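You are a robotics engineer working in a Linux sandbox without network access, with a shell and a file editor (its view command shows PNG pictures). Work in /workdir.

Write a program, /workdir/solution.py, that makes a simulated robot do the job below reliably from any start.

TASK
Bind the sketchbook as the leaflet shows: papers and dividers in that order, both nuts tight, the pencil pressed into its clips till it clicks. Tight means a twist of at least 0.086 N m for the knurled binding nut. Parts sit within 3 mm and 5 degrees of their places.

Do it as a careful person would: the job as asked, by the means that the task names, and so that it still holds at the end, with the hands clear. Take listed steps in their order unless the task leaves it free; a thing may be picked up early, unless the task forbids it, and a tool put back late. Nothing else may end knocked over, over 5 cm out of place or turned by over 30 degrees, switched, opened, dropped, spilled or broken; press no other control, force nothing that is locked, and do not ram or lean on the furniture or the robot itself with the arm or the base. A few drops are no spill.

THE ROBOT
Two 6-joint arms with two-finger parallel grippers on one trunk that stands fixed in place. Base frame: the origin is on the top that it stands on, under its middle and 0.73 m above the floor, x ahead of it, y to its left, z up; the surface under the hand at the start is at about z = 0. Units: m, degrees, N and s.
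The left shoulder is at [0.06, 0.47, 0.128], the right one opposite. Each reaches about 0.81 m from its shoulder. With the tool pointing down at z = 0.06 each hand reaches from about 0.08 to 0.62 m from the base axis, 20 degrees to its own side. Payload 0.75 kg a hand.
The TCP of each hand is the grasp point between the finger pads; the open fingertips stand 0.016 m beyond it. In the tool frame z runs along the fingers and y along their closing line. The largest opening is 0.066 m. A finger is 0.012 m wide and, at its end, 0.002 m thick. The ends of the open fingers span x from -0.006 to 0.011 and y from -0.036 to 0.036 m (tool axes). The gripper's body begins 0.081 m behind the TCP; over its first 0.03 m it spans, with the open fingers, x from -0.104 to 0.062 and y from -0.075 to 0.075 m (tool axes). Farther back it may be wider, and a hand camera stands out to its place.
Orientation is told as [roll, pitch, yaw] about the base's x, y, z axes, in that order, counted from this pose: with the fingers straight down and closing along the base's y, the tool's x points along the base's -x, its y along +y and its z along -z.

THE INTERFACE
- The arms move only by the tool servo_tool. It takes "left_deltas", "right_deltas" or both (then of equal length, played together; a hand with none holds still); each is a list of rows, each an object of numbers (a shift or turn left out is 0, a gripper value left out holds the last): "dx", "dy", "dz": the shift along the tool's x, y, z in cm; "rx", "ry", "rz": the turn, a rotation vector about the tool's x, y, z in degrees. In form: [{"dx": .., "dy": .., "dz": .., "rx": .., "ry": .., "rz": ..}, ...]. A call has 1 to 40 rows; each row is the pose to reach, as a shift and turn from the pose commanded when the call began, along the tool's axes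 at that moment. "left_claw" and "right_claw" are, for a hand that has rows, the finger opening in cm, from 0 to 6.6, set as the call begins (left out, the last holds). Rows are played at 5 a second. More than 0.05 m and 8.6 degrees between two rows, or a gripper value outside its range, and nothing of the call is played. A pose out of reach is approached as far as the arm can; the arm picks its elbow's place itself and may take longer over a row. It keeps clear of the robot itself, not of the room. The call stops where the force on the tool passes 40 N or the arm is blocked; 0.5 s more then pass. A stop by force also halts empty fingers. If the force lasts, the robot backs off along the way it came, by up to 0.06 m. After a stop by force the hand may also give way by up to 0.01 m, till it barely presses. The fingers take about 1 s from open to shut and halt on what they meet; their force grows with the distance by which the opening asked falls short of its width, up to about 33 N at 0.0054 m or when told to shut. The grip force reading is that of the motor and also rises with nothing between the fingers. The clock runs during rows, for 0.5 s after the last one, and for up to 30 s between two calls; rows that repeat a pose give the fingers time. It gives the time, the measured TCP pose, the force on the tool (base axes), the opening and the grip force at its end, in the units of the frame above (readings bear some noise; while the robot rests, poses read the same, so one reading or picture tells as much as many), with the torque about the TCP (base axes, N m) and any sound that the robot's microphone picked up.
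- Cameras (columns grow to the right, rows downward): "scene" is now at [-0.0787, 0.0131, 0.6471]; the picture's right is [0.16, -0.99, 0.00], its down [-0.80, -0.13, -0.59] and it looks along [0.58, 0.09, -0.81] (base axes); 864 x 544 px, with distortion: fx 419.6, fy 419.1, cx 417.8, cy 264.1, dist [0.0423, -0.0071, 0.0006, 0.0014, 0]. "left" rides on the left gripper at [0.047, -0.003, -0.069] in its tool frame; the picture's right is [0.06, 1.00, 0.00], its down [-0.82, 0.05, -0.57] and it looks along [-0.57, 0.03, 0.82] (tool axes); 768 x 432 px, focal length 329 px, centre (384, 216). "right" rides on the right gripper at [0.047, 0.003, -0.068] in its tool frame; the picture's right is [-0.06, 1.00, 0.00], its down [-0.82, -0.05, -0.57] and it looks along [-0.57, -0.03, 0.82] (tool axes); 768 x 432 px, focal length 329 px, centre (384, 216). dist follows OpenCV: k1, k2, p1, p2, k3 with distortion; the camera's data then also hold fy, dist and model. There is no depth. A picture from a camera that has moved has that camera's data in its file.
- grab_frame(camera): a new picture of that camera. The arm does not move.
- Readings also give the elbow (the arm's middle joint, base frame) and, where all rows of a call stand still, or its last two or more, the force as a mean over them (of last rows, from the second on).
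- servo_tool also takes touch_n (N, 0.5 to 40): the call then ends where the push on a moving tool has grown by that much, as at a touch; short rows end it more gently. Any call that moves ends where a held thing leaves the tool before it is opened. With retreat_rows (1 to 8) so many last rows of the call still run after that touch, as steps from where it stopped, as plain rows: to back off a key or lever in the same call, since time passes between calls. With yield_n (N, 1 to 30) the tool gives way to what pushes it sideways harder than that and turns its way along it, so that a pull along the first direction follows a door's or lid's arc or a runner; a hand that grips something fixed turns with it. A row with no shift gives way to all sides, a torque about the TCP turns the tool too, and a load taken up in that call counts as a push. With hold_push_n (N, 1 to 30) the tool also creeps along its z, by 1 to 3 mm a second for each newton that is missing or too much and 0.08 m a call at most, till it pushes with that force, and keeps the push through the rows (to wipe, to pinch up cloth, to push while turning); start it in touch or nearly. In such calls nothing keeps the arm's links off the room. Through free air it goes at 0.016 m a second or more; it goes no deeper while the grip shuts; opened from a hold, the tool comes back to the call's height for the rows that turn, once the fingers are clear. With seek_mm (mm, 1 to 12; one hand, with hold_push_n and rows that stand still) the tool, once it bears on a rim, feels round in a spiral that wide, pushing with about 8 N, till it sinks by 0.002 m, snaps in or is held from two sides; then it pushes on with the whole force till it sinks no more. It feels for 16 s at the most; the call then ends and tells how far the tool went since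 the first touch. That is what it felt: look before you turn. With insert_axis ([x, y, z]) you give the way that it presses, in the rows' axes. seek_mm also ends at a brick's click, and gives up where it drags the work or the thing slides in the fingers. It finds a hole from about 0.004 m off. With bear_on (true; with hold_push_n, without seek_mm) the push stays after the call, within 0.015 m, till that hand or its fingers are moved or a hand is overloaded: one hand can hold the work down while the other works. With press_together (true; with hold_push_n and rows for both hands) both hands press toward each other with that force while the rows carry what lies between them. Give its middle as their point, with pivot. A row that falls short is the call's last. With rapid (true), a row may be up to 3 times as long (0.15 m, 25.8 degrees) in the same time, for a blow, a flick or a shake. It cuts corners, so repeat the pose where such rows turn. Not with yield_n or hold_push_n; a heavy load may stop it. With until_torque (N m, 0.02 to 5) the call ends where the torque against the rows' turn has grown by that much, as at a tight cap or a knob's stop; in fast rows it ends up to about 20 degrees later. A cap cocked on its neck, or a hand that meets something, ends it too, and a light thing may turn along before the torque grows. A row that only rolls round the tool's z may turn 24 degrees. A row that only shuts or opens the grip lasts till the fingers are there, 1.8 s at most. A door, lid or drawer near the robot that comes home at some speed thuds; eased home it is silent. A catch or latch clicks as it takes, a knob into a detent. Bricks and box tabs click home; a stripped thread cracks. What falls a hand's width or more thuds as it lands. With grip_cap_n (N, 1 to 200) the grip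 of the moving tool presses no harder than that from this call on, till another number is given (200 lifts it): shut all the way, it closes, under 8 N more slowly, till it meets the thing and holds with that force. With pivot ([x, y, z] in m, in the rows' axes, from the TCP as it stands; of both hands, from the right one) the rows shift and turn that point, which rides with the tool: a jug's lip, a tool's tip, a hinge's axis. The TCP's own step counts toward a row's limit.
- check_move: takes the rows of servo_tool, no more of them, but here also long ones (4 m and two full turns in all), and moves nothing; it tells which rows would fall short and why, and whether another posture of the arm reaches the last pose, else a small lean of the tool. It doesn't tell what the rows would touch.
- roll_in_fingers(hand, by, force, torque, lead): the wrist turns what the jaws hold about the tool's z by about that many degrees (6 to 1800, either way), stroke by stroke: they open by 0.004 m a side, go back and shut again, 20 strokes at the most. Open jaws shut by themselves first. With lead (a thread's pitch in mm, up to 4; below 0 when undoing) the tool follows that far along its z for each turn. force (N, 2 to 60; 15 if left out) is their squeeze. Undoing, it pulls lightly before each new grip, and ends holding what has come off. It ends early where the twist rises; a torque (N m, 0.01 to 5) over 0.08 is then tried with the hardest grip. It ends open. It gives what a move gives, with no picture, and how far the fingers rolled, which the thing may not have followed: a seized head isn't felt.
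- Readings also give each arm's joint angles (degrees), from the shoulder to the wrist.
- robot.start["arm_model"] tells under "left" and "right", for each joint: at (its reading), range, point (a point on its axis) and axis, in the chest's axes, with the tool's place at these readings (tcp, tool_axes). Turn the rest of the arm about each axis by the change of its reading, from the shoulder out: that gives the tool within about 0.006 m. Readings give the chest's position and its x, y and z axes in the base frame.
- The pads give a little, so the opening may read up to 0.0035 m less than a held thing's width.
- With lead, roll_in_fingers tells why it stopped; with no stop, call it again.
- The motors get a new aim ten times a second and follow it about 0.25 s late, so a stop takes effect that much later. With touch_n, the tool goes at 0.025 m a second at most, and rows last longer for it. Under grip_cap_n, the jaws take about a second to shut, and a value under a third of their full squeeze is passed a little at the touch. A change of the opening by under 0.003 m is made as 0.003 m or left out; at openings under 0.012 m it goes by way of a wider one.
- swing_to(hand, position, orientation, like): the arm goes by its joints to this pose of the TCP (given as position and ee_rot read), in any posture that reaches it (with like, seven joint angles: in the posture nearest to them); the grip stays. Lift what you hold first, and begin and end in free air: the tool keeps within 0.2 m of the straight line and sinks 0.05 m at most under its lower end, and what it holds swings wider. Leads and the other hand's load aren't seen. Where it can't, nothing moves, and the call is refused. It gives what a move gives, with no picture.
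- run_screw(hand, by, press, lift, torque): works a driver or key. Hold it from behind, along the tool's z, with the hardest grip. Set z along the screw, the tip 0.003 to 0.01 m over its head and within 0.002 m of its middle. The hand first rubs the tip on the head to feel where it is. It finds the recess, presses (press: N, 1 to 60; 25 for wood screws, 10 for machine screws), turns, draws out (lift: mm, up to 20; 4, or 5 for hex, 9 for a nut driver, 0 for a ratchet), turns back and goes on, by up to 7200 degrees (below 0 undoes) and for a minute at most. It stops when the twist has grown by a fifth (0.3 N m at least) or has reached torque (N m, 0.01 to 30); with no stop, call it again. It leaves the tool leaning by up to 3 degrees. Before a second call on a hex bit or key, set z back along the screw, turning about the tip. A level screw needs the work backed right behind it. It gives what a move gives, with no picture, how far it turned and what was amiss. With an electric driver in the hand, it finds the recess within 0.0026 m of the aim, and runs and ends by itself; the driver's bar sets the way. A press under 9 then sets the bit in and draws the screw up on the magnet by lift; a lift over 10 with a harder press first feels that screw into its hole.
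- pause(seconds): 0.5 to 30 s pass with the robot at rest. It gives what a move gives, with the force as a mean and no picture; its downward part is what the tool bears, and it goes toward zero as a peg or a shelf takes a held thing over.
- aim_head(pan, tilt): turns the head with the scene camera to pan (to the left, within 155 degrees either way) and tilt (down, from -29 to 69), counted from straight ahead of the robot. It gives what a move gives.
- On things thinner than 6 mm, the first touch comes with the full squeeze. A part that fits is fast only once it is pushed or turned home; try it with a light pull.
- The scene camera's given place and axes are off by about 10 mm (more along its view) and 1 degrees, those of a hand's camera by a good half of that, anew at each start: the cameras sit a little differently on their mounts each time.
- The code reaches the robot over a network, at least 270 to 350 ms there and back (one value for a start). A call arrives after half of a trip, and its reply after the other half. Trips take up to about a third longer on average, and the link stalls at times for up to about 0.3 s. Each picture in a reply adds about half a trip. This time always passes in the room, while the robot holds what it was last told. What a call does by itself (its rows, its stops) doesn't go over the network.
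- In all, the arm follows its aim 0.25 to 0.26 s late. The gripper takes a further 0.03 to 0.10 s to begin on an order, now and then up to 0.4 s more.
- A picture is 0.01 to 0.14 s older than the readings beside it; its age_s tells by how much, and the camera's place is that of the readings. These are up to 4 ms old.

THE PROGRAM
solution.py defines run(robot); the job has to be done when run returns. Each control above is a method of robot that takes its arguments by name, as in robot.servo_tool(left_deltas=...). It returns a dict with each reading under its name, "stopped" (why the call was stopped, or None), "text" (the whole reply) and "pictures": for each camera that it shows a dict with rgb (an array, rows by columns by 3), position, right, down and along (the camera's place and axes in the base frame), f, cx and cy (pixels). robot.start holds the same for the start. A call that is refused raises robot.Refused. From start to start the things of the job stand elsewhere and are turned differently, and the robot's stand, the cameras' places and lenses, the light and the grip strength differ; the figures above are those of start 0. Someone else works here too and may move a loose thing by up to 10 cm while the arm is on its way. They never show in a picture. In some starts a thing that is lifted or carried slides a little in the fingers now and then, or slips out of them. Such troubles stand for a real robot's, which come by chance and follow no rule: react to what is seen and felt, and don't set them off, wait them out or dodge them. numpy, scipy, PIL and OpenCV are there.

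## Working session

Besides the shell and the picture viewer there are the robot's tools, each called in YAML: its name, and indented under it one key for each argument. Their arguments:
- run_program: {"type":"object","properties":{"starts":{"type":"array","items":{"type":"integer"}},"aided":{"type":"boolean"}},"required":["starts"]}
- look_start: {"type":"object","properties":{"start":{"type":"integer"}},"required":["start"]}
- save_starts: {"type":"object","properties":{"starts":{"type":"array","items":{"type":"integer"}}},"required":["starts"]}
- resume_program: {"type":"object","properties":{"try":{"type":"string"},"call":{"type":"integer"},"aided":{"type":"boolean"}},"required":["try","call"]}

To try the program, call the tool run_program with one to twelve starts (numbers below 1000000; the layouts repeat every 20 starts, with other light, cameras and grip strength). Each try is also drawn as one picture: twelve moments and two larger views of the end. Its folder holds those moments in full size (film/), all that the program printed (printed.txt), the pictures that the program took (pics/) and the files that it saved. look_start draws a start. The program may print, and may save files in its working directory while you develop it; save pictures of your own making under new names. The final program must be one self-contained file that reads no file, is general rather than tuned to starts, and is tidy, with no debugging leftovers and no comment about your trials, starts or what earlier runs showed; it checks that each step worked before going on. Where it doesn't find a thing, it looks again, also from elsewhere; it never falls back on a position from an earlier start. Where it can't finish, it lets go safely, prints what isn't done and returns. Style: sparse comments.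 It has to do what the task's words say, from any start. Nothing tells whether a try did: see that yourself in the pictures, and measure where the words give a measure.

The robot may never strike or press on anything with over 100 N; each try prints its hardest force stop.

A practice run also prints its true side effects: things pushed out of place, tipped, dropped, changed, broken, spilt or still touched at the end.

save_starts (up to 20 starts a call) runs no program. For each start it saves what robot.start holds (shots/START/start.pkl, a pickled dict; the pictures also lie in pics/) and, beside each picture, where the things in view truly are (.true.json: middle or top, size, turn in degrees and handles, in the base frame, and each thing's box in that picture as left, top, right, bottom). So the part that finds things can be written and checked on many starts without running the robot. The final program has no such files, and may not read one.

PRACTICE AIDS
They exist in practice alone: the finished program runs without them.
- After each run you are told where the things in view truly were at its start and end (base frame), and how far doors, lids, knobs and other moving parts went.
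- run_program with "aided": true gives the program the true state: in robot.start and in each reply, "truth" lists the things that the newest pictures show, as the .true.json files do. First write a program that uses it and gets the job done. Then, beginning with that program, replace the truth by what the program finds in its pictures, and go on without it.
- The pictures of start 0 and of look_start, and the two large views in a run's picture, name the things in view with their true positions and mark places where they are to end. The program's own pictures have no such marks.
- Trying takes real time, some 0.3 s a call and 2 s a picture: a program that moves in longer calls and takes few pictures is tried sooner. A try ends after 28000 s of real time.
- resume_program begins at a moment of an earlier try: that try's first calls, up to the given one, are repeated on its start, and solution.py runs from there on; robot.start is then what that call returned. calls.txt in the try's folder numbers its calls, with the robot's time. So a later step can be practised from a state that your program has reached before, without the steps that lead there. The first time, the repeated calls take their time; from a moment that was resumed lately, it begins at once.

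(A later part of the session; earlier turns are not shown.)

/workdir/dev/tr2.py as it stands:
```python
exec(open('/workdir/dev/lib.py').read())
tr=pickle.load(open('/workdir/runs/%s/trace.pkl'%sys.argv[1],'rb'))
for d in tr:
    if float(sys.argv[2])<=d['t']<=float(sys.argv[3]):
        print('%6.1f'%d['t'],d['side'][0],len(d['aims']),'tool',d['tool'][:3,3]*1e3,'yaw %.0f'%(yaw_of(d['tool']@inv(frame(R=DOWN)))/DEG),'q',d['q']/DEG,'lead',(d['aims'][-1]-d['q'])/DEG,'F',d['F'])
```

View /workdir/v/a.png

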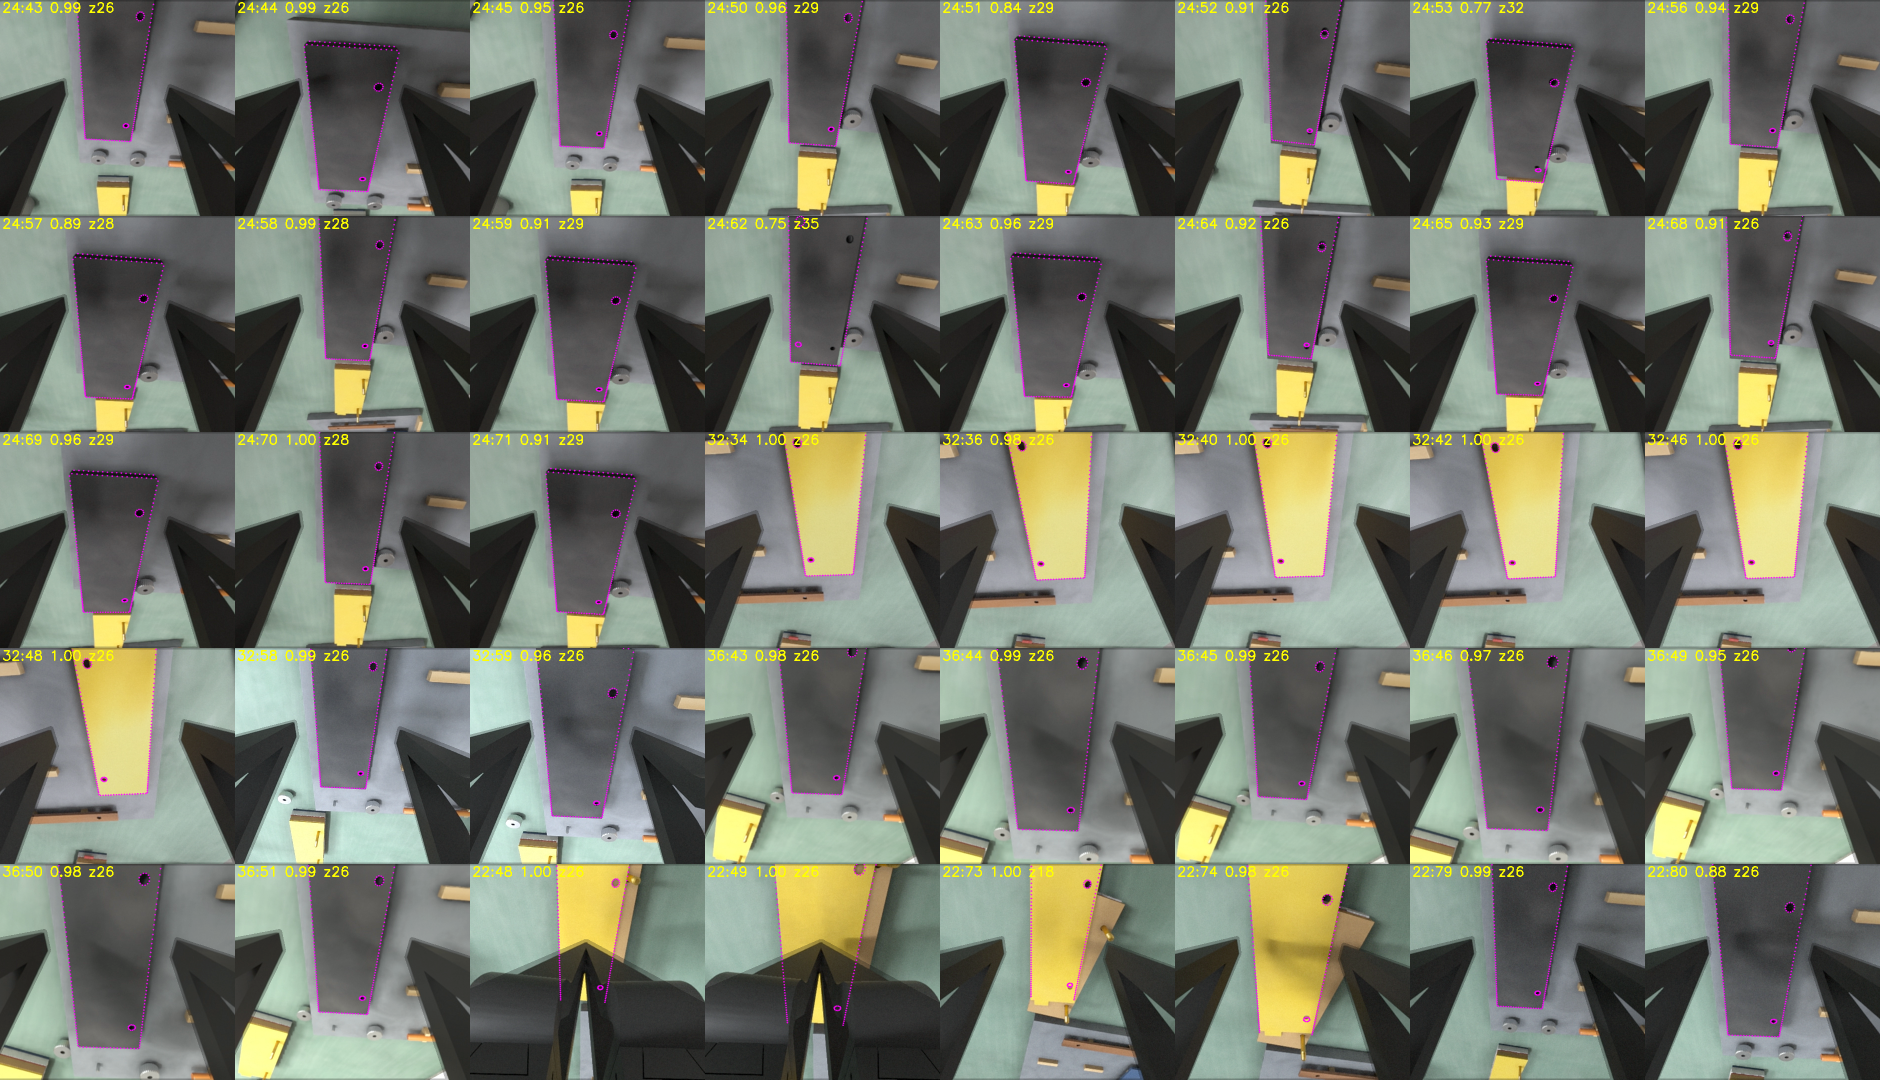

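```bash
cd /workdir && awk '/MARK stacking the brown/{f=1} /MARK stacking the yellow/{f=0} f' runs/042_start22/log.txt | cut -c1-170; python dev/tr2.py 042_start22 345 420 | cut -c1-200 | head -30; grep -h "held thing left" runs/04[02]*/log.txt | grep STOP | wc -l
```

```text
 250  3.7m #32 MARK stacking the brown block call 120
 250  3.8m #32 spot yellow divider 0.85 [252.5 -230.0 28.0] -96.00
 258  3.8m #32 yellow divider 0.98 1.00 1.00 True [1.48 0.02] [-0.52 -1.89 1.34 -0.82 -0.50 2.59] 26.00
 260  3.9m #33 yellow divider 0.98 0.99 0.99 True [1.57 0.01] [-0.57 0.98 0.92 -0.72 -0.42 0.09] 26.00
 275  4.0m #34 at [-0.39 -0.07 -0.23 0.19 -0.22 0.09]
 277  4.0m #34   seized yellow divider 55.40 7.10
 283  4.2m #34   held 0.98 [-0.09 -0.21 -0.78 0.53 0.61 -0.26]
 283  4.2m #35   posts [0.66 0.94] 0.88 [1.23 -1.50 0.83 0.05 -0.05 0.30]
 289  4.3m #36   lined [-0.54 0.50 4.56 -0.55 0.52 4.12]
 292  4.5m #36   held 1.00 [-0.02 -0.10 -2.16 4.41 -0.13 -0.02]
 292  4.5m #37   seen [-0.13 0.38 -0.10 -0.13 0.57 0.80]
 295  4.9m #37   held 0.99 [0.07 -0.07 0.26 0.51 1.20 0.15]
 295  4.9m #38   seen [-0.38 0.62 -2.08 -0.43 0.15 0.96]
 300  5.1m #38   held 0.98 [-0.01 -0.01 0.03 -0.00 0.09 0.01]
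 300  5.1m #39   posts [0.77 0.93] 0.78 [0.61 0.21 -0.59 -0.15 0.02 -0.26]
 308  5.2m #40   lined [-0.84 0.26 7.32 -0.84 0.60 6.45]
 311  5.4m #40   held 1.00 [-0.04 -0.51 -2.30 5.33 0.14 -0.29]
 311  5.4m #41   seen [-0.07 0.36 0.03 -0.08 1.18 1.19]
 315  5.7m #41   held 1.00 [0.16 -0.48 -0.89 3.12 0.01 0.45]
 315  5.7m #42   seen [-0.10 0.83 0.56 -0.11 0.43 1.85]
 320  5.8m #42   held 0.99 [-0.03 -0.00 -0.05 -0.00 -0.10 -0.03]
 320  5.8m #43   posts [0.82 0.92] 0.79 [0.05 -0.26 -0.14 -0.09 -0.01 -0.21]
 340  6.3m #44   lined [-0.78 0.24 6.77 -0.78 0.55 6.11]
 343  6.5m #44 STOP stopped in row 7 (right hand): the held thing left the tool; the commanded pose is now the measured one
 343  6.5m #44 PRINT stacking the yellow divider: the right arm was stopped: stopped in row 7 (right hand): the held thing left the tool; the commanded pose is now the me
 369  6.8m #44   lies 1.00 [1.00 1.00] [2.86 -15.4 0.71 2.69 -21.6 1.44] 0.01
 379  6.9m #46 book 0.45 0.50 [38.8 0.82 -0.03 -0.37 -0.14 -3.36] [-0.53 0.16 -0.32 -4.47 0.03 1.36]
 379  6.9m #46 SQUARE [42.5 0.37 0.00 0.00 0.00 -3.64]
 382  7.0m #47 book 0.54 0.73 [-40.8 -2.24 -2.37 0.20 1.01 2.88] [-0.53 0.16 -0.32 -4.47 0.03 1.36]
 406  9.1m #47   seized back cover 14.80 0.10
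 416  9.3m #47 leaflet 542.00
 416  9.3m #48 spot yellow divider 0.53 [235.0 22.5 28.0] -96.00
 424  9.4m #48 yellow divider 0.69 0.81 0.79 True [0.02 0.01] [-0.49 -12.2 -2.32 0.50 1.47 0.00] 26.00
 427  9.4m #49 yellow divider 0.51 0.72 0.70 True [0.05 0.02] [-1.71 -11.4 -2.25 -0.14 -3.67 -0.13] 26.00
 438  9.5m #50 at [0.45 0.13 -0.28 -0.01 0.11 0.07]
 440  9.6m #50   seized yellow divider 55.40 7.00
 444  9.7m #50   held 0.72 [-0.42 -0.54 1.74 -1.55 0.12 -0.09]
 444  9.7m #51   posts [0.93 0.77] 0.79 [8.57 -5.20 0.87 -0.15 -0.12 -4.08]
 451  9.9m #52   lined [0.65 0.06 2.85 0.65 0.06 3.90]
 453 10.1m #52   held 0.73 [-0.58 0.11 -0.53 -0.62 0.64 -0.01]
 453 10.1m #53   seen [1.59 -0.04 0.72 1.59 -0.08 0.18]
 457 10.5m #53   held 0.81 [0.58 0.14 1.71 0.84 4.87 0.02]
 457 10.5m #54   seen [1.04 0.22 0.46 0.57 0.16 -9.80]
 462 10.6m #54   held 0.76 [0.56 -0.09 -0.03 -0.80 0.06 0.07]
 462 10.6m #55   posts [0.90 0.84] 0.80 [-2.27 -3.76 0.35 -0.11 -0.28 0.61]
 466 10.7m #56   lined [0.69 1.18 4.70 0.68 0.35 5.04]
 471 11.1m #56   held 0.68 [0.21 0.18 -0.90 -1.17 0.11 0.06]
 471 11.1m #57   seen [-0.57 0.93 -0.21 -0.58 0.29 -1.20]
 474 11.4m #57   held 0.77 [0.57 -0.02 2.93 -2.02 8.02 0.03]
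 474 11.4m #58   seen [0.18 0.79 0.98 -1.09 0.54 -15.7]
 479 11.6m #58   held 0.76 [-1.16 0.08 0.50 0.42 0.35 -0.11]
 479 11.6m #59   posts [0.89 0.56] 0.81 [-0.58 -3.48 -0.61 0.01 -0.15 -0.68]
 489 11.8m #60   lined [0.83 1.05 4.53 0.82 0.04 5.36]
 492 12.0m #60   held 0.78 [0.06 0.06 0.11 0.23 0.34 -0.09]
 492 12.0m #61   seen [0.74 0.86 0.10 0.73 -0.26 -0.49]
 496 12.3m #61   held 0.75 [1.35 0.06 1.94 -2.61 5.97 0.42]
 496 12.3m #62   seen [0.39 0.38 1.12 -0.30 -0.14 -11.2]
 501 12.5m #62   held 0.75 [0.74 -0.03 0.04 -0.40 0.67 0.10]
 501 12.5m #63   posts [0.91 0.46] 0.80 [-0.79 -2.56 -0.11 -0.06 -0.02 -0.69]
 512 12.7m #64   lined [0.90 0.19 5.41 0.89 0.53 7.00]
 514 12.9m #64   held 0.73 [-0.43 0.60 -1.27 -0.22 0.42 0.55]
 514 12.9m #65   seen [0.04 0.51 -1.16 0.04 0.02 -1.68]
 518 13.1m #65 STOP stopped in row 7 (left hand): the held thing left the tool; the commanded pose is now the measured one
 518 13.1m #65 PRINT stacking the yellow divider: the left arm was stopped: stopped in row 7 (left hand): the held thing left the tool; the commanded pose is now the meas
 540 13.4m #65   lies 0.99 [1.00 1.00] [-30.7 -27.0 0.21 -33.2 -3.84 -0.14] 0.00
 545 13.4m #67 book 0.44 0.72 [0.31 0.39 -0.18 -0.27 -0.14 0.27] [-0.53 0.16 -0.32 -4.47 0.03 1.36]
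 553 13.5m #67 leaflet 542.00
 553 13.5m #68 spot yellow divider 0.54 [232.5 45.0 28.0] -84.00
 561 13.6m #68 yellow divider 0.89 0.98 0.98 True [1.13 0.02] [0.49 2.17 -2.19 -0.01 0.19 0.65] 26.00
 564 13.7m #69 yellow divider 0.89 0.98 0.98 True [0.96 0.03] [-0.54 -0.16 -2.20 0.09 0.05 -0.38] 26.00
 580 15.0m #70 at [0.85 1.59 -1.20 0.38 -0.15 0.05]
 582 15.2m #70   seized yellow divider 45.90 0.00
 582 15.2m #70 PRINT stacking the yellow divider: the fingers missed the yellow divider
 596 15.7m #70   lies 0.79 [1.00 1.00] [-1.31 -16.2 2.08 -2.95 2.66 1.33] 0.01
 601 15.7m #72 book 0.44 0.74 [4.71 0.97 0.45 -0.27 -0.07 -2.22] [-0.53 0.16 -0.32 -4.47 0.03 1.36]
 609 15.8m #72 leaflet 542.00
 609 15.8m #73 spot yellow divider 0.52 [235.0 45.0 28.0] -84.00
 617 15.9m #73 yellow divider 0.87 0.99 0.99 True [1.06 0.02] [1.38 3.46 -2.61 0.38 -0.31 -1.36] 26.00
 620 16.0m #74 yellow divider 0.89 0.91 0.98 False [0.94 0.01] [-0.76 1.20 -2.35 0.52 -4.36 -0.11] 23.65
 630 16.6m #75 at [0.03 0.83 -0.41 0.42 0.10 0.18]
 632 16.8m #75   seized yellow divider 55.40 6.80
 636 16.9m #75   held 0.96 [-1.45 0.04 -0.12 3.76 -0.14 -0.56]
 636 16.9m #76   posts [0.94 0.82] 0.74 [2.79 0.60 0.53 -0.24 -0.14 -1.78]
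 644 17.1m #77   lined [0.48 0.20 3.96 0.48 0.58 4.72]
 648 17.3m #77   held 0.93 [0.03 -0.11 0.10 -0.98 0.02 0.01]
 648 17.3m #78   seen [-0.44 -0.89 -6.43 -0.45 -0.60 -7.62]
 652 17.5m #78   lowered [0.33 -1.25 -25.4 0.33 -1.41 -25.8]
 660 17.7m #78   lies 0.97 [1.00 1.00] [-0.58 -1.05 2.01 -0.58 -0.73 1.37] 0.28
 349.8 r 19 tool [ 250.95 -250.99   55.68] yaw 87 q [ 50.85  -5.13 131.47  -0.81  53.34 -37.92] lead [-0.09  1.14  0.03 -0.52  0.08  0.24] F [0.2, 0.2, 5.3]
 352.3 r 8 tool [ 251.25 -249.92   46.95] yaw 87 q [ 50.87  -3.91 132.15  -0.67  51.28 -37.86] lead [ 0.1   1.26  0.15 -0.69  0.05  0.31] F [2.0, 1.6, 6.6]
 354.2 r 5 tool [ 250.77 -248.91   47.99] yaw 87 q [ 50.84  -4.12 132.15  -0.25  51.24 -38.25] lead [-0.   -0.52 -0.4  -0.43  0.16  0.38] F [0.4, 1.3, -9.2]
 356.6 r 8 tool [ 251.78 -248.23  106.  ] yaw 87 q [ 50.63 -11.08 126.68  -0.14  62.46 -38.44] lead [-0.   -0.5  -0.67 -0.41  0.32  0.39] F [-0.9, 0.5, -9.9]
 358.5 r 5 tool [ 252.01 -247.64  109.17] yaw 87 q [ 50.37 -11.69 126.65   0.34  62.41 -38.8 ] lead [ 0.23 -0.11 -0.33 -0.49  0.17  0.36] F [5.6, 6.7, -1.3]
 361.8 l 6 tool [297.74 331.95 185.9 ] yaw -90 q [ 30.97 -15.97 115.2    4.05  80.01 -61.1 ] lead [-0.02 -0.99 -0.67  0.16  0.49 -0.37] F [0.3, 0.4, -9.6]
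 363.7 l 5 tool [297.93 331.85 186.4 ] yaw -90 q [ 30.93 -16.04 115.16   4.09  79.98 -61.14] lead [ 0.03 -0.65 -0.26 -0.04  0.06 -0.04] F [4.9, -2.5, -1.0]
 368.6 r 14 tool [242.73   4.05  88.21] yaw 90 q [ 70.66  31.43  71.25  -1.39  78.03 -21.1 ] lead [ 0.03 -0.23 -0.96 -0.02  0.43  0.16] F [-6.3, -20.5, -3.5]
 373.6 r 17 tool [ 299.9  -330.04  150.37] yaw 90 q [ 31.56 -15.87 122.16  -1.12  74.55 -60.37] lead [-0.05 -1.46  0.25  0.04  0.15  0.07] F [10.6, 7.5, 1.6]
 377.2 l 14 tool [242.63  89.71  98.25] yaw -90 q [ 64.91  15.84  94.19   4.4   70.16 -27.2 ] lead [ 0.13 -0.19 -0.96  0.2   0.45  0.02] F [-5.3, 15.1, -2.6]
 379.1 l 5 tool [242.55  89.92  98.54] yaw -90 q [ 64.89  15.86  94.1    4.44  70.37 -27.22] lead [ 0.01 -1.18 -0.23 -0.05 -0.17 -0.07] F [-2.3, 4.3, -3.5]
 382.3 l 8 tool [281.8   36.99  74.75] yaw -94 q [ 63.41  29.43  77.18   4.47  73.85 -32.47] lead [-0.03 -0.31 -0.15 -0.08 -0.3   0.17] F [-2.2, 2.3, 3.4]
 386.5 l 13 tool [254.16  33.31  41.18] yaw -91 q [ 66.86  28.72  85.26   3.67  64.32 -26.09] lead [ 1.38  1.58  0.97  0.61 -1.1   1.61] F [10.9, -5.2, 29.1]
 387.9 l 2 tool [253.37  32.44  41.07] yaw -91 q [ 66.95  28.42  85.81   3.76  63.42 -25.88] lead [ 1.57  1.8   1.25  1.13 -1.38  1.69] F [12.7, -5.3, 32.8]
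 389.2 l 2 tool [252.75  31.29  41.16] yaw -91 q [ 67.06  28.35  85.92   3.79  63.05 -25.6 ] lead [ 1.46  1.88  1.14  1.1  -1.01  1.41] F [13.2, -5.0, 33.1]
 390.5 l 2 tool [251.94  30.97  41.24] yaw -90 q [ 67.12  28.28  86.02   3.91  62.93 -25.  ] lead [1.4  2.1  0.75 0.98 0.16 0.81] F [11.2, -4.2, 28.0]
 391.8 l 2 tool [250.87  30.66  41.32] yaw -90 q [ 67.39  28.22  86.11   3.54  62.85 -24.56] lead [1.33 2.12 0.74 0.36 0.13 0.37] F [12.1, -7.5, 29.0]
 393.1 l 2 tool [249.97  30.47  41.37] yaw -91 q [ 67.42  28.24  86.07   3.75  62.96 -24.72] lead [ 1.11  2.07  0.84  1.05 -0.07  0.07] F [6.4, 2.3, 24.9]
 394.4 l 2 tool [249.18  30.18  41.33] yaw -91 q [ 67.45  28.28  86.     3.95  63.07 -24.79] lead [ 1.08  2.08  0.83  0.94 -0.07 -0.03] F [5.8, 4.1, 23.2]
 395.6 l 2 tool [248.5   30.01  41.28] yaw -91 q [ 67.62  28.27  86.03   3.7   63.06 -24.7 ] lead [ 1.09  2.13  0.72  0.24  0.05 -0.18] F [3.8, 6.6, 24.5]
 396.9 l 2 tool [247.41  29.89  41.26] yaw -91 q [ 67.71  28.24  86.08   3.81  63.08 -24.76] lead [ 0.82  2.16  0.67  0.88  0.02 -0.03] F [2.6, 10.0, 22.4]
 399.2 l 7 tool [247.82  29.45  41.01] yaw -91 q [ 67.61  28.42  85.83   4.01  63.25 -24.94] lead [ 0.09  2.86 -0.07 -0.21 -0.12  0.09] F [-6.8, 19.3, 25.7]
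 401.5 l 7 tool [248.05  28.62  41.05] yaw -91 q [ 67.53  28.71  85.31   4.27  63.7  -25.22] lead [ 0.08  2.71  0.19 -0.26 -0.41  0.18] F [-6.6, 18.8, 25.0]
 403.8 l 7 tool [248.16  28.18  40.78] yaw -91 q [ 67.42  28.89  85.05   4.57  63.91 -25.46] lead [ 0.1   2.82 -0.06 -0.31 -0.17  0.14] F [-5.8, 13.5, 25.2]
 405.8 l 5 tool [246.28  27.46  41.92] yaw -91 q [ 67.57  28.79  84.99   4.82  64.08 -25.61] lead [-0.16 -1.2  -0.26 -0.25 -0.12  0.06] F [1.2, -7.9, 2.5]
 411.8 l 25 tool [299.05 501.82 220.45] yaw -0 q [ -6.84 -22.35 114.05   4.2   88.58  -8.92] lead [ 0.07  0.02 -0.81  0.1   0.19  0.08] F [-8.9, -1.9, -8.3]
 416.2 r 12 tool [ 299.18 -500.4   220.43] yaw 0 q [ -8.   -25.21 116.4   -1.35  89.54 -10.03] lead [-0.1   0.21 -0.92  0.01  0.18  0.24] F [-9.0, 2.1, -7.7]
11
```

```bash
cd /workdir && wc -l src/*.py dev/dbg.py && cat src/a_geom.py src/b_view.py
```

```text
  102 src/a_geom.py
  263 src/b_view.py
  139 src/c_parts.py
  140 src/c_small.py
  310 src/d_arm.py
  240 src/e_job.py
  150 src/f_leaves.py
  359 src/g_nuts.py
  131 src/h_pencil.py
   40 src/z_main.py
   80 dev/dbg.py
 1954 total
"""Binds the sketchbook: stacks the leaves on the posts, tightens both nuts, clips the pencil in."""
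from contextlib import suppress

import cv2
import numpy as np
from scipy.ndimage import gaussian_filter1d
from scipy.spatial.transform import Rotation

MM = 0.001
DEG = np.pi / 180
EX, EY, EZ = np.eye(3)
DOWN = np.diag([-1.0, 1.0, -1.0])


class Trouble(Exception):
    pass


def rot(vec):
    return cv2.Rodrigues(np.asarray(vec, float).reshape(3, 1))[0]


def rotvec(R):
    return Rotation.from_matrix(R).as_rotvec()


def frame(p=(0, 0, 0), R=np.eye(3)):
    T = np.eye(4)
    T[:3, :3], T[:3, 3] = R, p
    return T


def flat(p, yaw):
    return frame(p, rot(EZ * yaw))


def inv(T):
    return frame(-T[:3, :3].T @ T[:3, 3], T[:3, :3].T)


def apply(T, pts):
    return np.asarray(pts, float) @ T[:3, :3].T + T[:3, 3]


def shifted(T, d):
    return frame(T[:3, 3] + d, T[:3, :3])


def gap(A, B):
    """Shift and turn, in the parent's axes, that take frame A to frame B."""
    return np.r_[B[:3, 3] - A[:3, 3], rotvec(B[:3, :3] @ A[:3, :3].T)]


def nudged(T, d):
    return frame(T[:3, 3] + d[:3], rot(d[3:]) @ T[:3, :3])


def yaw_of(T):
    return np.arctan2(T[1, 0], T[0, 0])


def tilt_of(T):
    return np.arccos(np.clip(T[2, 2], -1, 1))


def wrap(a):
    return (a + np.pi) % (2 * np.pi) - np.pi


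def unit(v):
    return v / np.maximum(np.linalg.norm(v, axis=-1, keepdims=True), 1e-12)


def norm(v):
    return float(np.linalg.norm(v))


def hand_down(p, yaw, lean=0.0):
    """A tool pose; a positive lean lowers the gripper's long side, a negative one the camera's side."""
    return frame(p, rot(EZ * yaw) @ rot(EY * lean) @ DOWN)


def backed(T, d):
    return T @ frame(-EZ * d)


def level(T, z):
    return flat([*T[:2, 3], z], yaw_of(T))


def turned(T, really=True):
    return T @ flat([0, 0, 0], np.pi * really)


def raised(T, z):
    return shifted(T, EZ * max(0, z - T[2, 3]))


def check(good, otherwise):
    if not good:
        raise Trouble(otherwise)


# Colours are log(R/G), log(B/G) and log brightness, with the table top as the reference.
TABLE = np.array([-0.19, -0.11, 0.0])
HUES = {'blue': (-0.28, 0.35), 'brown': (0.26, -0.46), 'orange': (0.52, -0.60), 'red': (0.93, -0.10),
        'yellow': (0.17, -1.10), 'walnut': (0.36, -0.28), 'brass': (0.14, -0.85), 'table': (-0.19, -0.11)}
GAMMA = 2.2


def sample(img, uv):
    shape = uv.shape[:-1]
    uv = uv.astype(np.float32).reshape(shape[0], -1, 2)
    out = cv2.remap(img, uv, None, cv2.INTER_LINEAR, borderMode=cv2.BORDER_REPLICATE)
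    return out.reshape(shape + img.shape[2:])


def step(x, width):
    return 0.5 + 0.5 * np.tanh(x / width)


def given_pose(pic):
    return frame(pic['position'], Rotation.from_matrix(np.c_[pic['right'], pic['down'], pic['along']]).as_matrix())


class View:
    """A picture with the camera's pose and a mask of the pixels that nothing of the robot hides."""

    def __init__(self, pic, pose):
        self.rgb = pic['rgb'].astype(np.float32)
        self.pose = pose
        self.focal = np.array([pic['f'], pic.get('fy', pic['f'])])
        self.centre = np.array([pic['cx'], pic['cy']]) - 0.5
        self.dist = np.array(pic.get('dist', np.zeros(5)), float)
        self.free = np.zeros(self.rgb.shape[:2], np.float32)
        self.free[3:-3, 3:-3] = 1
        log = np.log(cv2.GaussianBlur(self.rgb, (0, 0), 1.0) + 6)
        tone = np.dstack([log[..., 0] - log[..., 1], log[..., 2] - log[..., 1], log.mean(2)])
        few = tone[::3, ::3].reshape(-1, 3)
        green = few[(few[:, 0] < -0.09) & (few[:, 1] < -0.02) & (few[:, 1] > -0.3) & (few[:, 2] > 3.9)]
        table = np.median(green, 0) if len(green) > 300 else TABLE + [0, 0, 4.8]
        self.tone = (tone - table + TABLE).astype(np.float32)
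        self.maps = {}

    @property
    def eye(self):
        return self.pose[:3, 3]

    def pixel(self, pts):
        c = (np.asarray(pts, float) - self.eye) @ self.pose[:3, :3]
        xy = np.clip(c[..., :2] / np.maximum(c[..., 2:], 1e-3), -2.5, 2.5)
        if self.dist.any():
            k1, k2, p1, p2, k3 = self.dist
            x, y = xy[..., 0], xy[..., 1]
            r2 = x * x + y * y
            near = np.minimum(r2, 2.5)
            k = 1 + near * (k1 + near * (k2 + near * k3))
            xy = np.stack([x * k + 2 * p1 * x * y + p2 * (r2 + 2 * x * x), y * k + p1 * (r2 + 2 * y * y) + 2 * p2 * x * y], -1)
        return xy * self.focal + self.centre

    def hide(self, pts, margin=3, flat=False):
        """Masks the convex hull of these points, or of these pixels if flat."""
        uv = pts if flat else self.pixel(pts)
        hull = cv2.convexHull(np.round(uv).astype(np.int32))
        cv2.fillConvexPoly(self.free, hull, 0)
        cv2.polylines(self.free, [hull], True, 0, 2 * margin + 1)

    def shows(self, pts):
        return sample(self.free, self.pixel(pts)) > 0.99

    def likeness(self, colour):
        if colour not in self.maps:
            a, b, light = self.tone.transpose(2, 0, 1)
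            if colour in HUES:
                size = np.hypot(*HUES[colour])
                ca, cb = np.array(HUES[colour]) / size
                along, across = (a * ca + b * cb) / size, np.abs(a * cb - b * ca)
                glare = step(cv2.blur(self.rgb.max(2), (3, 3)) - 244, 4)
                like = step(along * (1 + glare) - 0.55, 0.12) * step(1.8 - along, 0.2) * step(0.06 + 0.11 * size - across, 0.035)
            else:
                like = step(0.11 - np.hypot(a, b - 0.01), 0.03)
                if colour == 'white':
                    like = like * step(light - 0.2, 0.1)
                elif colour == 'black':
                    like = like * step(-0.62 - light, 0.12)
            self.maps[colour] = like.astype(np.float32)
        return self.maps[colour]

    def grain(self):
        """The direction of edges, as cosine and sine of twice its angle, and their strength from 0 to 1."""
        if 'grain' not in self.maps:
            log = np.log(cv2.GaussianBlur(self.rgb, (0, 0), 0.8) + 12)
            log = 2 * log - log.mean(2, keepdims=True)
            gx, gy = (cv2.Sobel(log, -1, *order, scale=1 / 8) for order in ((1, 0), (0, 1)))
            grain = np.dstack([(gx * gx - gy * gy).sum(2), 2 * (gx * gy).sum(2), (gx * gx + gy * gy).sum(2)])
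            grain = cv2.GaussianBlur(grain, (0, 0), 0.8)
            grain /= grain[..., 2:] + 4 * np.median(grain[self.free > 0, 2]) + 3e-4
            self.maps['grain'] = grain * self.free[..., None]
        return self.maps['grain']

    def ground(self, uv, z):
        """Where the ray through a pixel of an undistorted picture meets the level plane at z."""
        ray = self.pose[:3, :3] @ np.r_[(uv - self.centre) / self.focal, 1]
        return self.eye + ray * (z - self.eye[2]) / min(ray[2], -1e-3)

    def plan(self, img, middle, half, res):
        """The picture laid out on the level plane through middle: rows along y, columns along x."""
        xs, ys = (np.arange(-round(h / res), round(h / res) + 1) * res for h in half)
        grid = np.stack(np.broadcast_arrays(xs[None], ys[:, None], 0.0), -1) + middle
        uv = self.pixel(grid)
        return sample(img, uv), (sample(self.free, uv) > 0.99).astype(np.float32), grid

    def edges(self, img, uv, normal, reach, falling):
        """Offsets and strengths of the three clearest edges along each normal."""
        s = np.arange(-reach - 2.5, reach + 2.6, 0.5)
        at = uv[:, None] + s[None, :, None] * normal[:, None]
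        side = (normal[:, ::-1] * [1, -1])[:, None]
        profile = sum(sample(img, at + t * side) for t in (-1.5, 0, 1.5)) / 3
        if not falling:
            level = profile.mean(axis=(1, 2), keepdims=True) + 8
            profile = (profile / level) ** GAMMA * level / GAMMA
        slope = gaussian_filter1d(profile, 1.7, axis=1, order=1, mode='nearest') * 2
        slope = np.maximum(-slope, 0) if falling else np.linalg.norm(slope.reshape(*at.shape[:2], -1), axis=2)
        a, b, c = slope[:, 3:-5], slope[:, 4:-4], slope[:, 5:-3]
        peaks = np.where((b > a) & (b >= c) & (sample(self.free, at)[:, 4:-4] > 0.99), b, 0)
        offsets = s[4:-4] + 0.25 * (a - c) / np.minimum(a - 2 * b + c, -1e-9)
        best = np.argsort(-peaks, axis=1)[:, :3]
        return np.take_along_axis(offsets, best, 1), np.take_along_axis(peaks, best, 1)


def line(a, b, out, gauge=3 * MM):
    """Rows of point, tangent and outward direction along a straight edge."""
    a, b = np.array(a, float), np.array(b, float)
    n = max(2, int(norm(b - a) / gauge))
    t = (np.arange(n)[:, None] + 0.5) / n
    return np.hstack([a + t * (b - a), np.tile(np.r_[unit(b - a), out], (n, 1))])


def ring(centre, radius, n, start=0.0, sweep=2 * np.pi):
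    t = start + (np.arange(n) + 0.5) / max(n, 1) * sweep
    out = np.c_[np.cos(t), np.sin(t), np.zeros(n)]
    return np.hstack([centre + radius * out, np.cross(EZ, out), out])


def rod(a, b, radius, eye, gauge=2 * MM):
    a, b = np.array(a, float), np.array(b, float)
    side = unit(np.cross(b - a, eye - a))
    return np.vstack([line(a + s * radius * side, b + s * radius * side, s * side, gauge) for s in (1, -1)])


def lathe(centre, profile, eye, gauge):
    """The outline, seen from above, of an upright turned body; profile lists radius and height from the bottom up."""
    eye = eye - centre
    far, azimuth = max(norm(eye[:2]), 1e-6), np.arctan2(eye[1], eye[0])
    walls = list(zip(profile, profile[1:]))
    limits = [np.arccos(np.clip((r - (r - r1) / (z1 - z) * (eye[2] - z)) / far, -1, 1)) for (r, z), (r1, z1) in walls]
    rows = []
    for side in (1, -1):
        for ((r, z), (r1, z1)), limit in zip(walls, limits):
            out = np.array([np.cos(azimuth + side * limit), np.sin(azimuth + side * limit), 0])
            if 0 < limit < np.pi:
                rows.append(line(centre + r * out + EZ * z, centre + r1 * out + EZ * z1, out, gauge))
        for (r, z), a, b in zip(profile, [0] + limits, limits + [np.pi]):
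            rows.append(ring(centre + EZ * z, r, max(0, round((b - a) * r / gauge * 2)), azimuth + side * a, side * (b - a)))
    return np.vstack(rows)


def prism(corners, low, high, eye, rims=True):
    """The outline of an upright prism, with the top rims of the walls that face the eye."""
    edges = []
    for a, b in zip(corners, np.roll(corners, -1, axis=0)):
        out = unit(np.array([b[1] - a[1], a[0] - b[0], 0]))
        facing = out[:2] @ (eye[:2] - a)
        wall = facing * (high - low) / max(norm(eye - [*(a + b) / 2, high]) ** 2, 1e-9)
        edges.append(line([*a, low if facing > 0 else high], [*b, low if facing > 0 else high], out))
        if rims and wall > 0.012:
            edges.append(line([*a, high], [*b, high], out))
    return np.vstack(edges)


class Fit:
    def __init__(self, pose, info, hits, seen):
        self.pose, self.info, self.hits, self.seen = pose, info, hits, seen
        self.share = hits / max(seen, 1)


def fit(view, shape, pose, spread, reaches, colour=None, prior=None):
    """Moves a thing's pose till its edges lie on those of the picture or of a colour's region.

    spread gives the standard deviations of the prior pose: three shifts and three turns in base axes.
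    """
    prior = pose if prior is None else prior
    stiff = np.diag(1 / np.asarray(spread, float) ** 2)
    img, faint = (view.likeness(colour), 0.04) if colour else (view.rgb, 1.5)
    info, hits, seen = np.zeros((6, 6)), 0, 0
    for reach in reaches:
        rows = shape(apply(inv(pose), view.eye))
        rows = rows[view.shows(apply(pose, rows[:, :3]))] if len(rows) else rows
        if len(rows) < 4:
            return Fit(pose, info, 0, 0)
        pts = apply(pose, rows[:, :3])
        uv = view.pixel(pts)
        normal = unit(view.pixel(pts + 1e-4 * rows[:, 3:6] @ pose[:3, :3].T) - uv)[:, ::-1] * [1, -1]
        outward = view.pixel(pts + 1e-4 * rows[:, 6:9] @ pose[:3, :3].T) - uv
        normal *= np.where((normal * outward).sum(1) < 0, -1, 1)[:, None]
        offsets, strength = view.edges(img, uv, normal, reach, colour is not None)
        clear = strength > np.maximum(faint, 0.2 * strength[:, :1])
        for scale in np.array([0.6, 0.4, 0.25, 0.2]) * reach:
            pts = apply(pose, rows[:, :3])
            now = view.pixel(pts)
            miss = offsets - ((now - uv) * normal).sum(1)[:, None]
            pick = np.argmax(np.where(clear, np.sqrt(strength) / (1 + (miss / scale) ** 2), -1), 1)[:, None]
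            miss, found, power = (np.take_along_axis(x, pick, 1)[:, 0] for x in (miss, clear, strength))
            J = np.stack([((view.pixel(pts + 1e-5 * e) - now) * normal).sum(1) / 1e-5 for e in np.eye(3)], 1)
            J = np.hstack([J, np.cross(pts - pose[:3, 3], J)])
            w = found * np.minimum(1, power / (3 * faint)) / (1 + (miss / scale) ** 2) ** 2 / max(0.7, reach / 4) ** 2
            info = J.T @ (J * w[:, None])
            pose = nudged(pose, np.linalg.solve(info + stiff, J.T @ (w * miss) + stiff @ gap(pose, prior)))
        hits, seen = int((found & (np.abs(miss) < max(0.9, reach / 4))).sum()), len(rows)
    return Fit(pose, info, hits, seen)


def slide(view, shape, pose, reach):
    """For a long thing whose sides fit: the score and pose, either way round, at which its other edges fit best."""
    best, shifts = (-1.0, pose), EX * np.arange(-reach, reach, 0.6 * MM)[:, None, None]
    for handicap, T in ((0, pose), (0.05, turned(pose))):
        rows = shape(apply(inv(T), view.eye))
        rows = rows[np.abs(rows[:, 3]) < 0.99]
        uv, ahead = (view.pixel(apply(T, rows[:, :3] + shifts + d * rows[:, 3:6])) for d in (0, MM))
        angle, grain = 2 * np.arctan2(*(ahead - uv).transpose(2, 0, 1)[::-1]), sample(view.grain(), uv)
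        scores = -(grain[..., 0] * np.cos(angle) + grain[..., 1] * np.sin(angle)).sum(1)
        scores = scores / np.maximum(sample(view.free, uv).sum(1), 0.4 * len(rows)) - handicap
        if scores.max() > best[0]:
            best = (float(scores.max()), T @ frame(shifts[np.argmax(scores), 0]))
    return best


def spread(across, height, tilt, yaw):
    return np.array([across * MM, across * MM, height * MM, tilt * DEG, tilt * DEG, yaw * DEG])


def find_bar(view, colour, size, middle, half, yaws, res=1.5 * MM, allowed=None):
    """Best match of a coloured rectangle on a level plane: its score from 0 to 1 and its pose."""
    length, width = size
    pad = length / 2 + 10 * MM
    like, free, grid = view.plan(view.likeness(colour), middle, np.add(half, pad), res)
    n = int(pad / res)
    y, x = np.mgrid[-n:n + 1, -n:n + 1] * res
    best = (0.0, flat(middle, yaws[0]))
    for yaw in yaws:
        u, v = x * np.cos(yaw) + y * np.sin(yaw), y * np.cos(yaw) - x * np.sin(yaw)
        beyond = np.maximum(np.abs(u) - length / 2, np.abs(v) - width / 2)
        score = 1
        for band, value in (((beyond < 0) & (beyond > -9 * MM), like), ((beyond > MM) & (beyond < 8 * MM), 1 - like)):
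            band = (band / band.sum()).astype(np.float32)
            shown = cv2.matchTemplate(free, band, cv2.TM_CCORR)
            score = score * cv2.matchTemplate(value * free, band, cv2.TM_CCORR) / np.maximum(shown, 0.45)
        places = grid[n:-n, n:-n]
        if allowed:
            score = score * allowed(places)
        k = np.unravel_index(np.argmax(score), score.shape)
        if score[k] > best[0]:
            best = (float(score[k]), flat(places[k], yaw))
    return best
```

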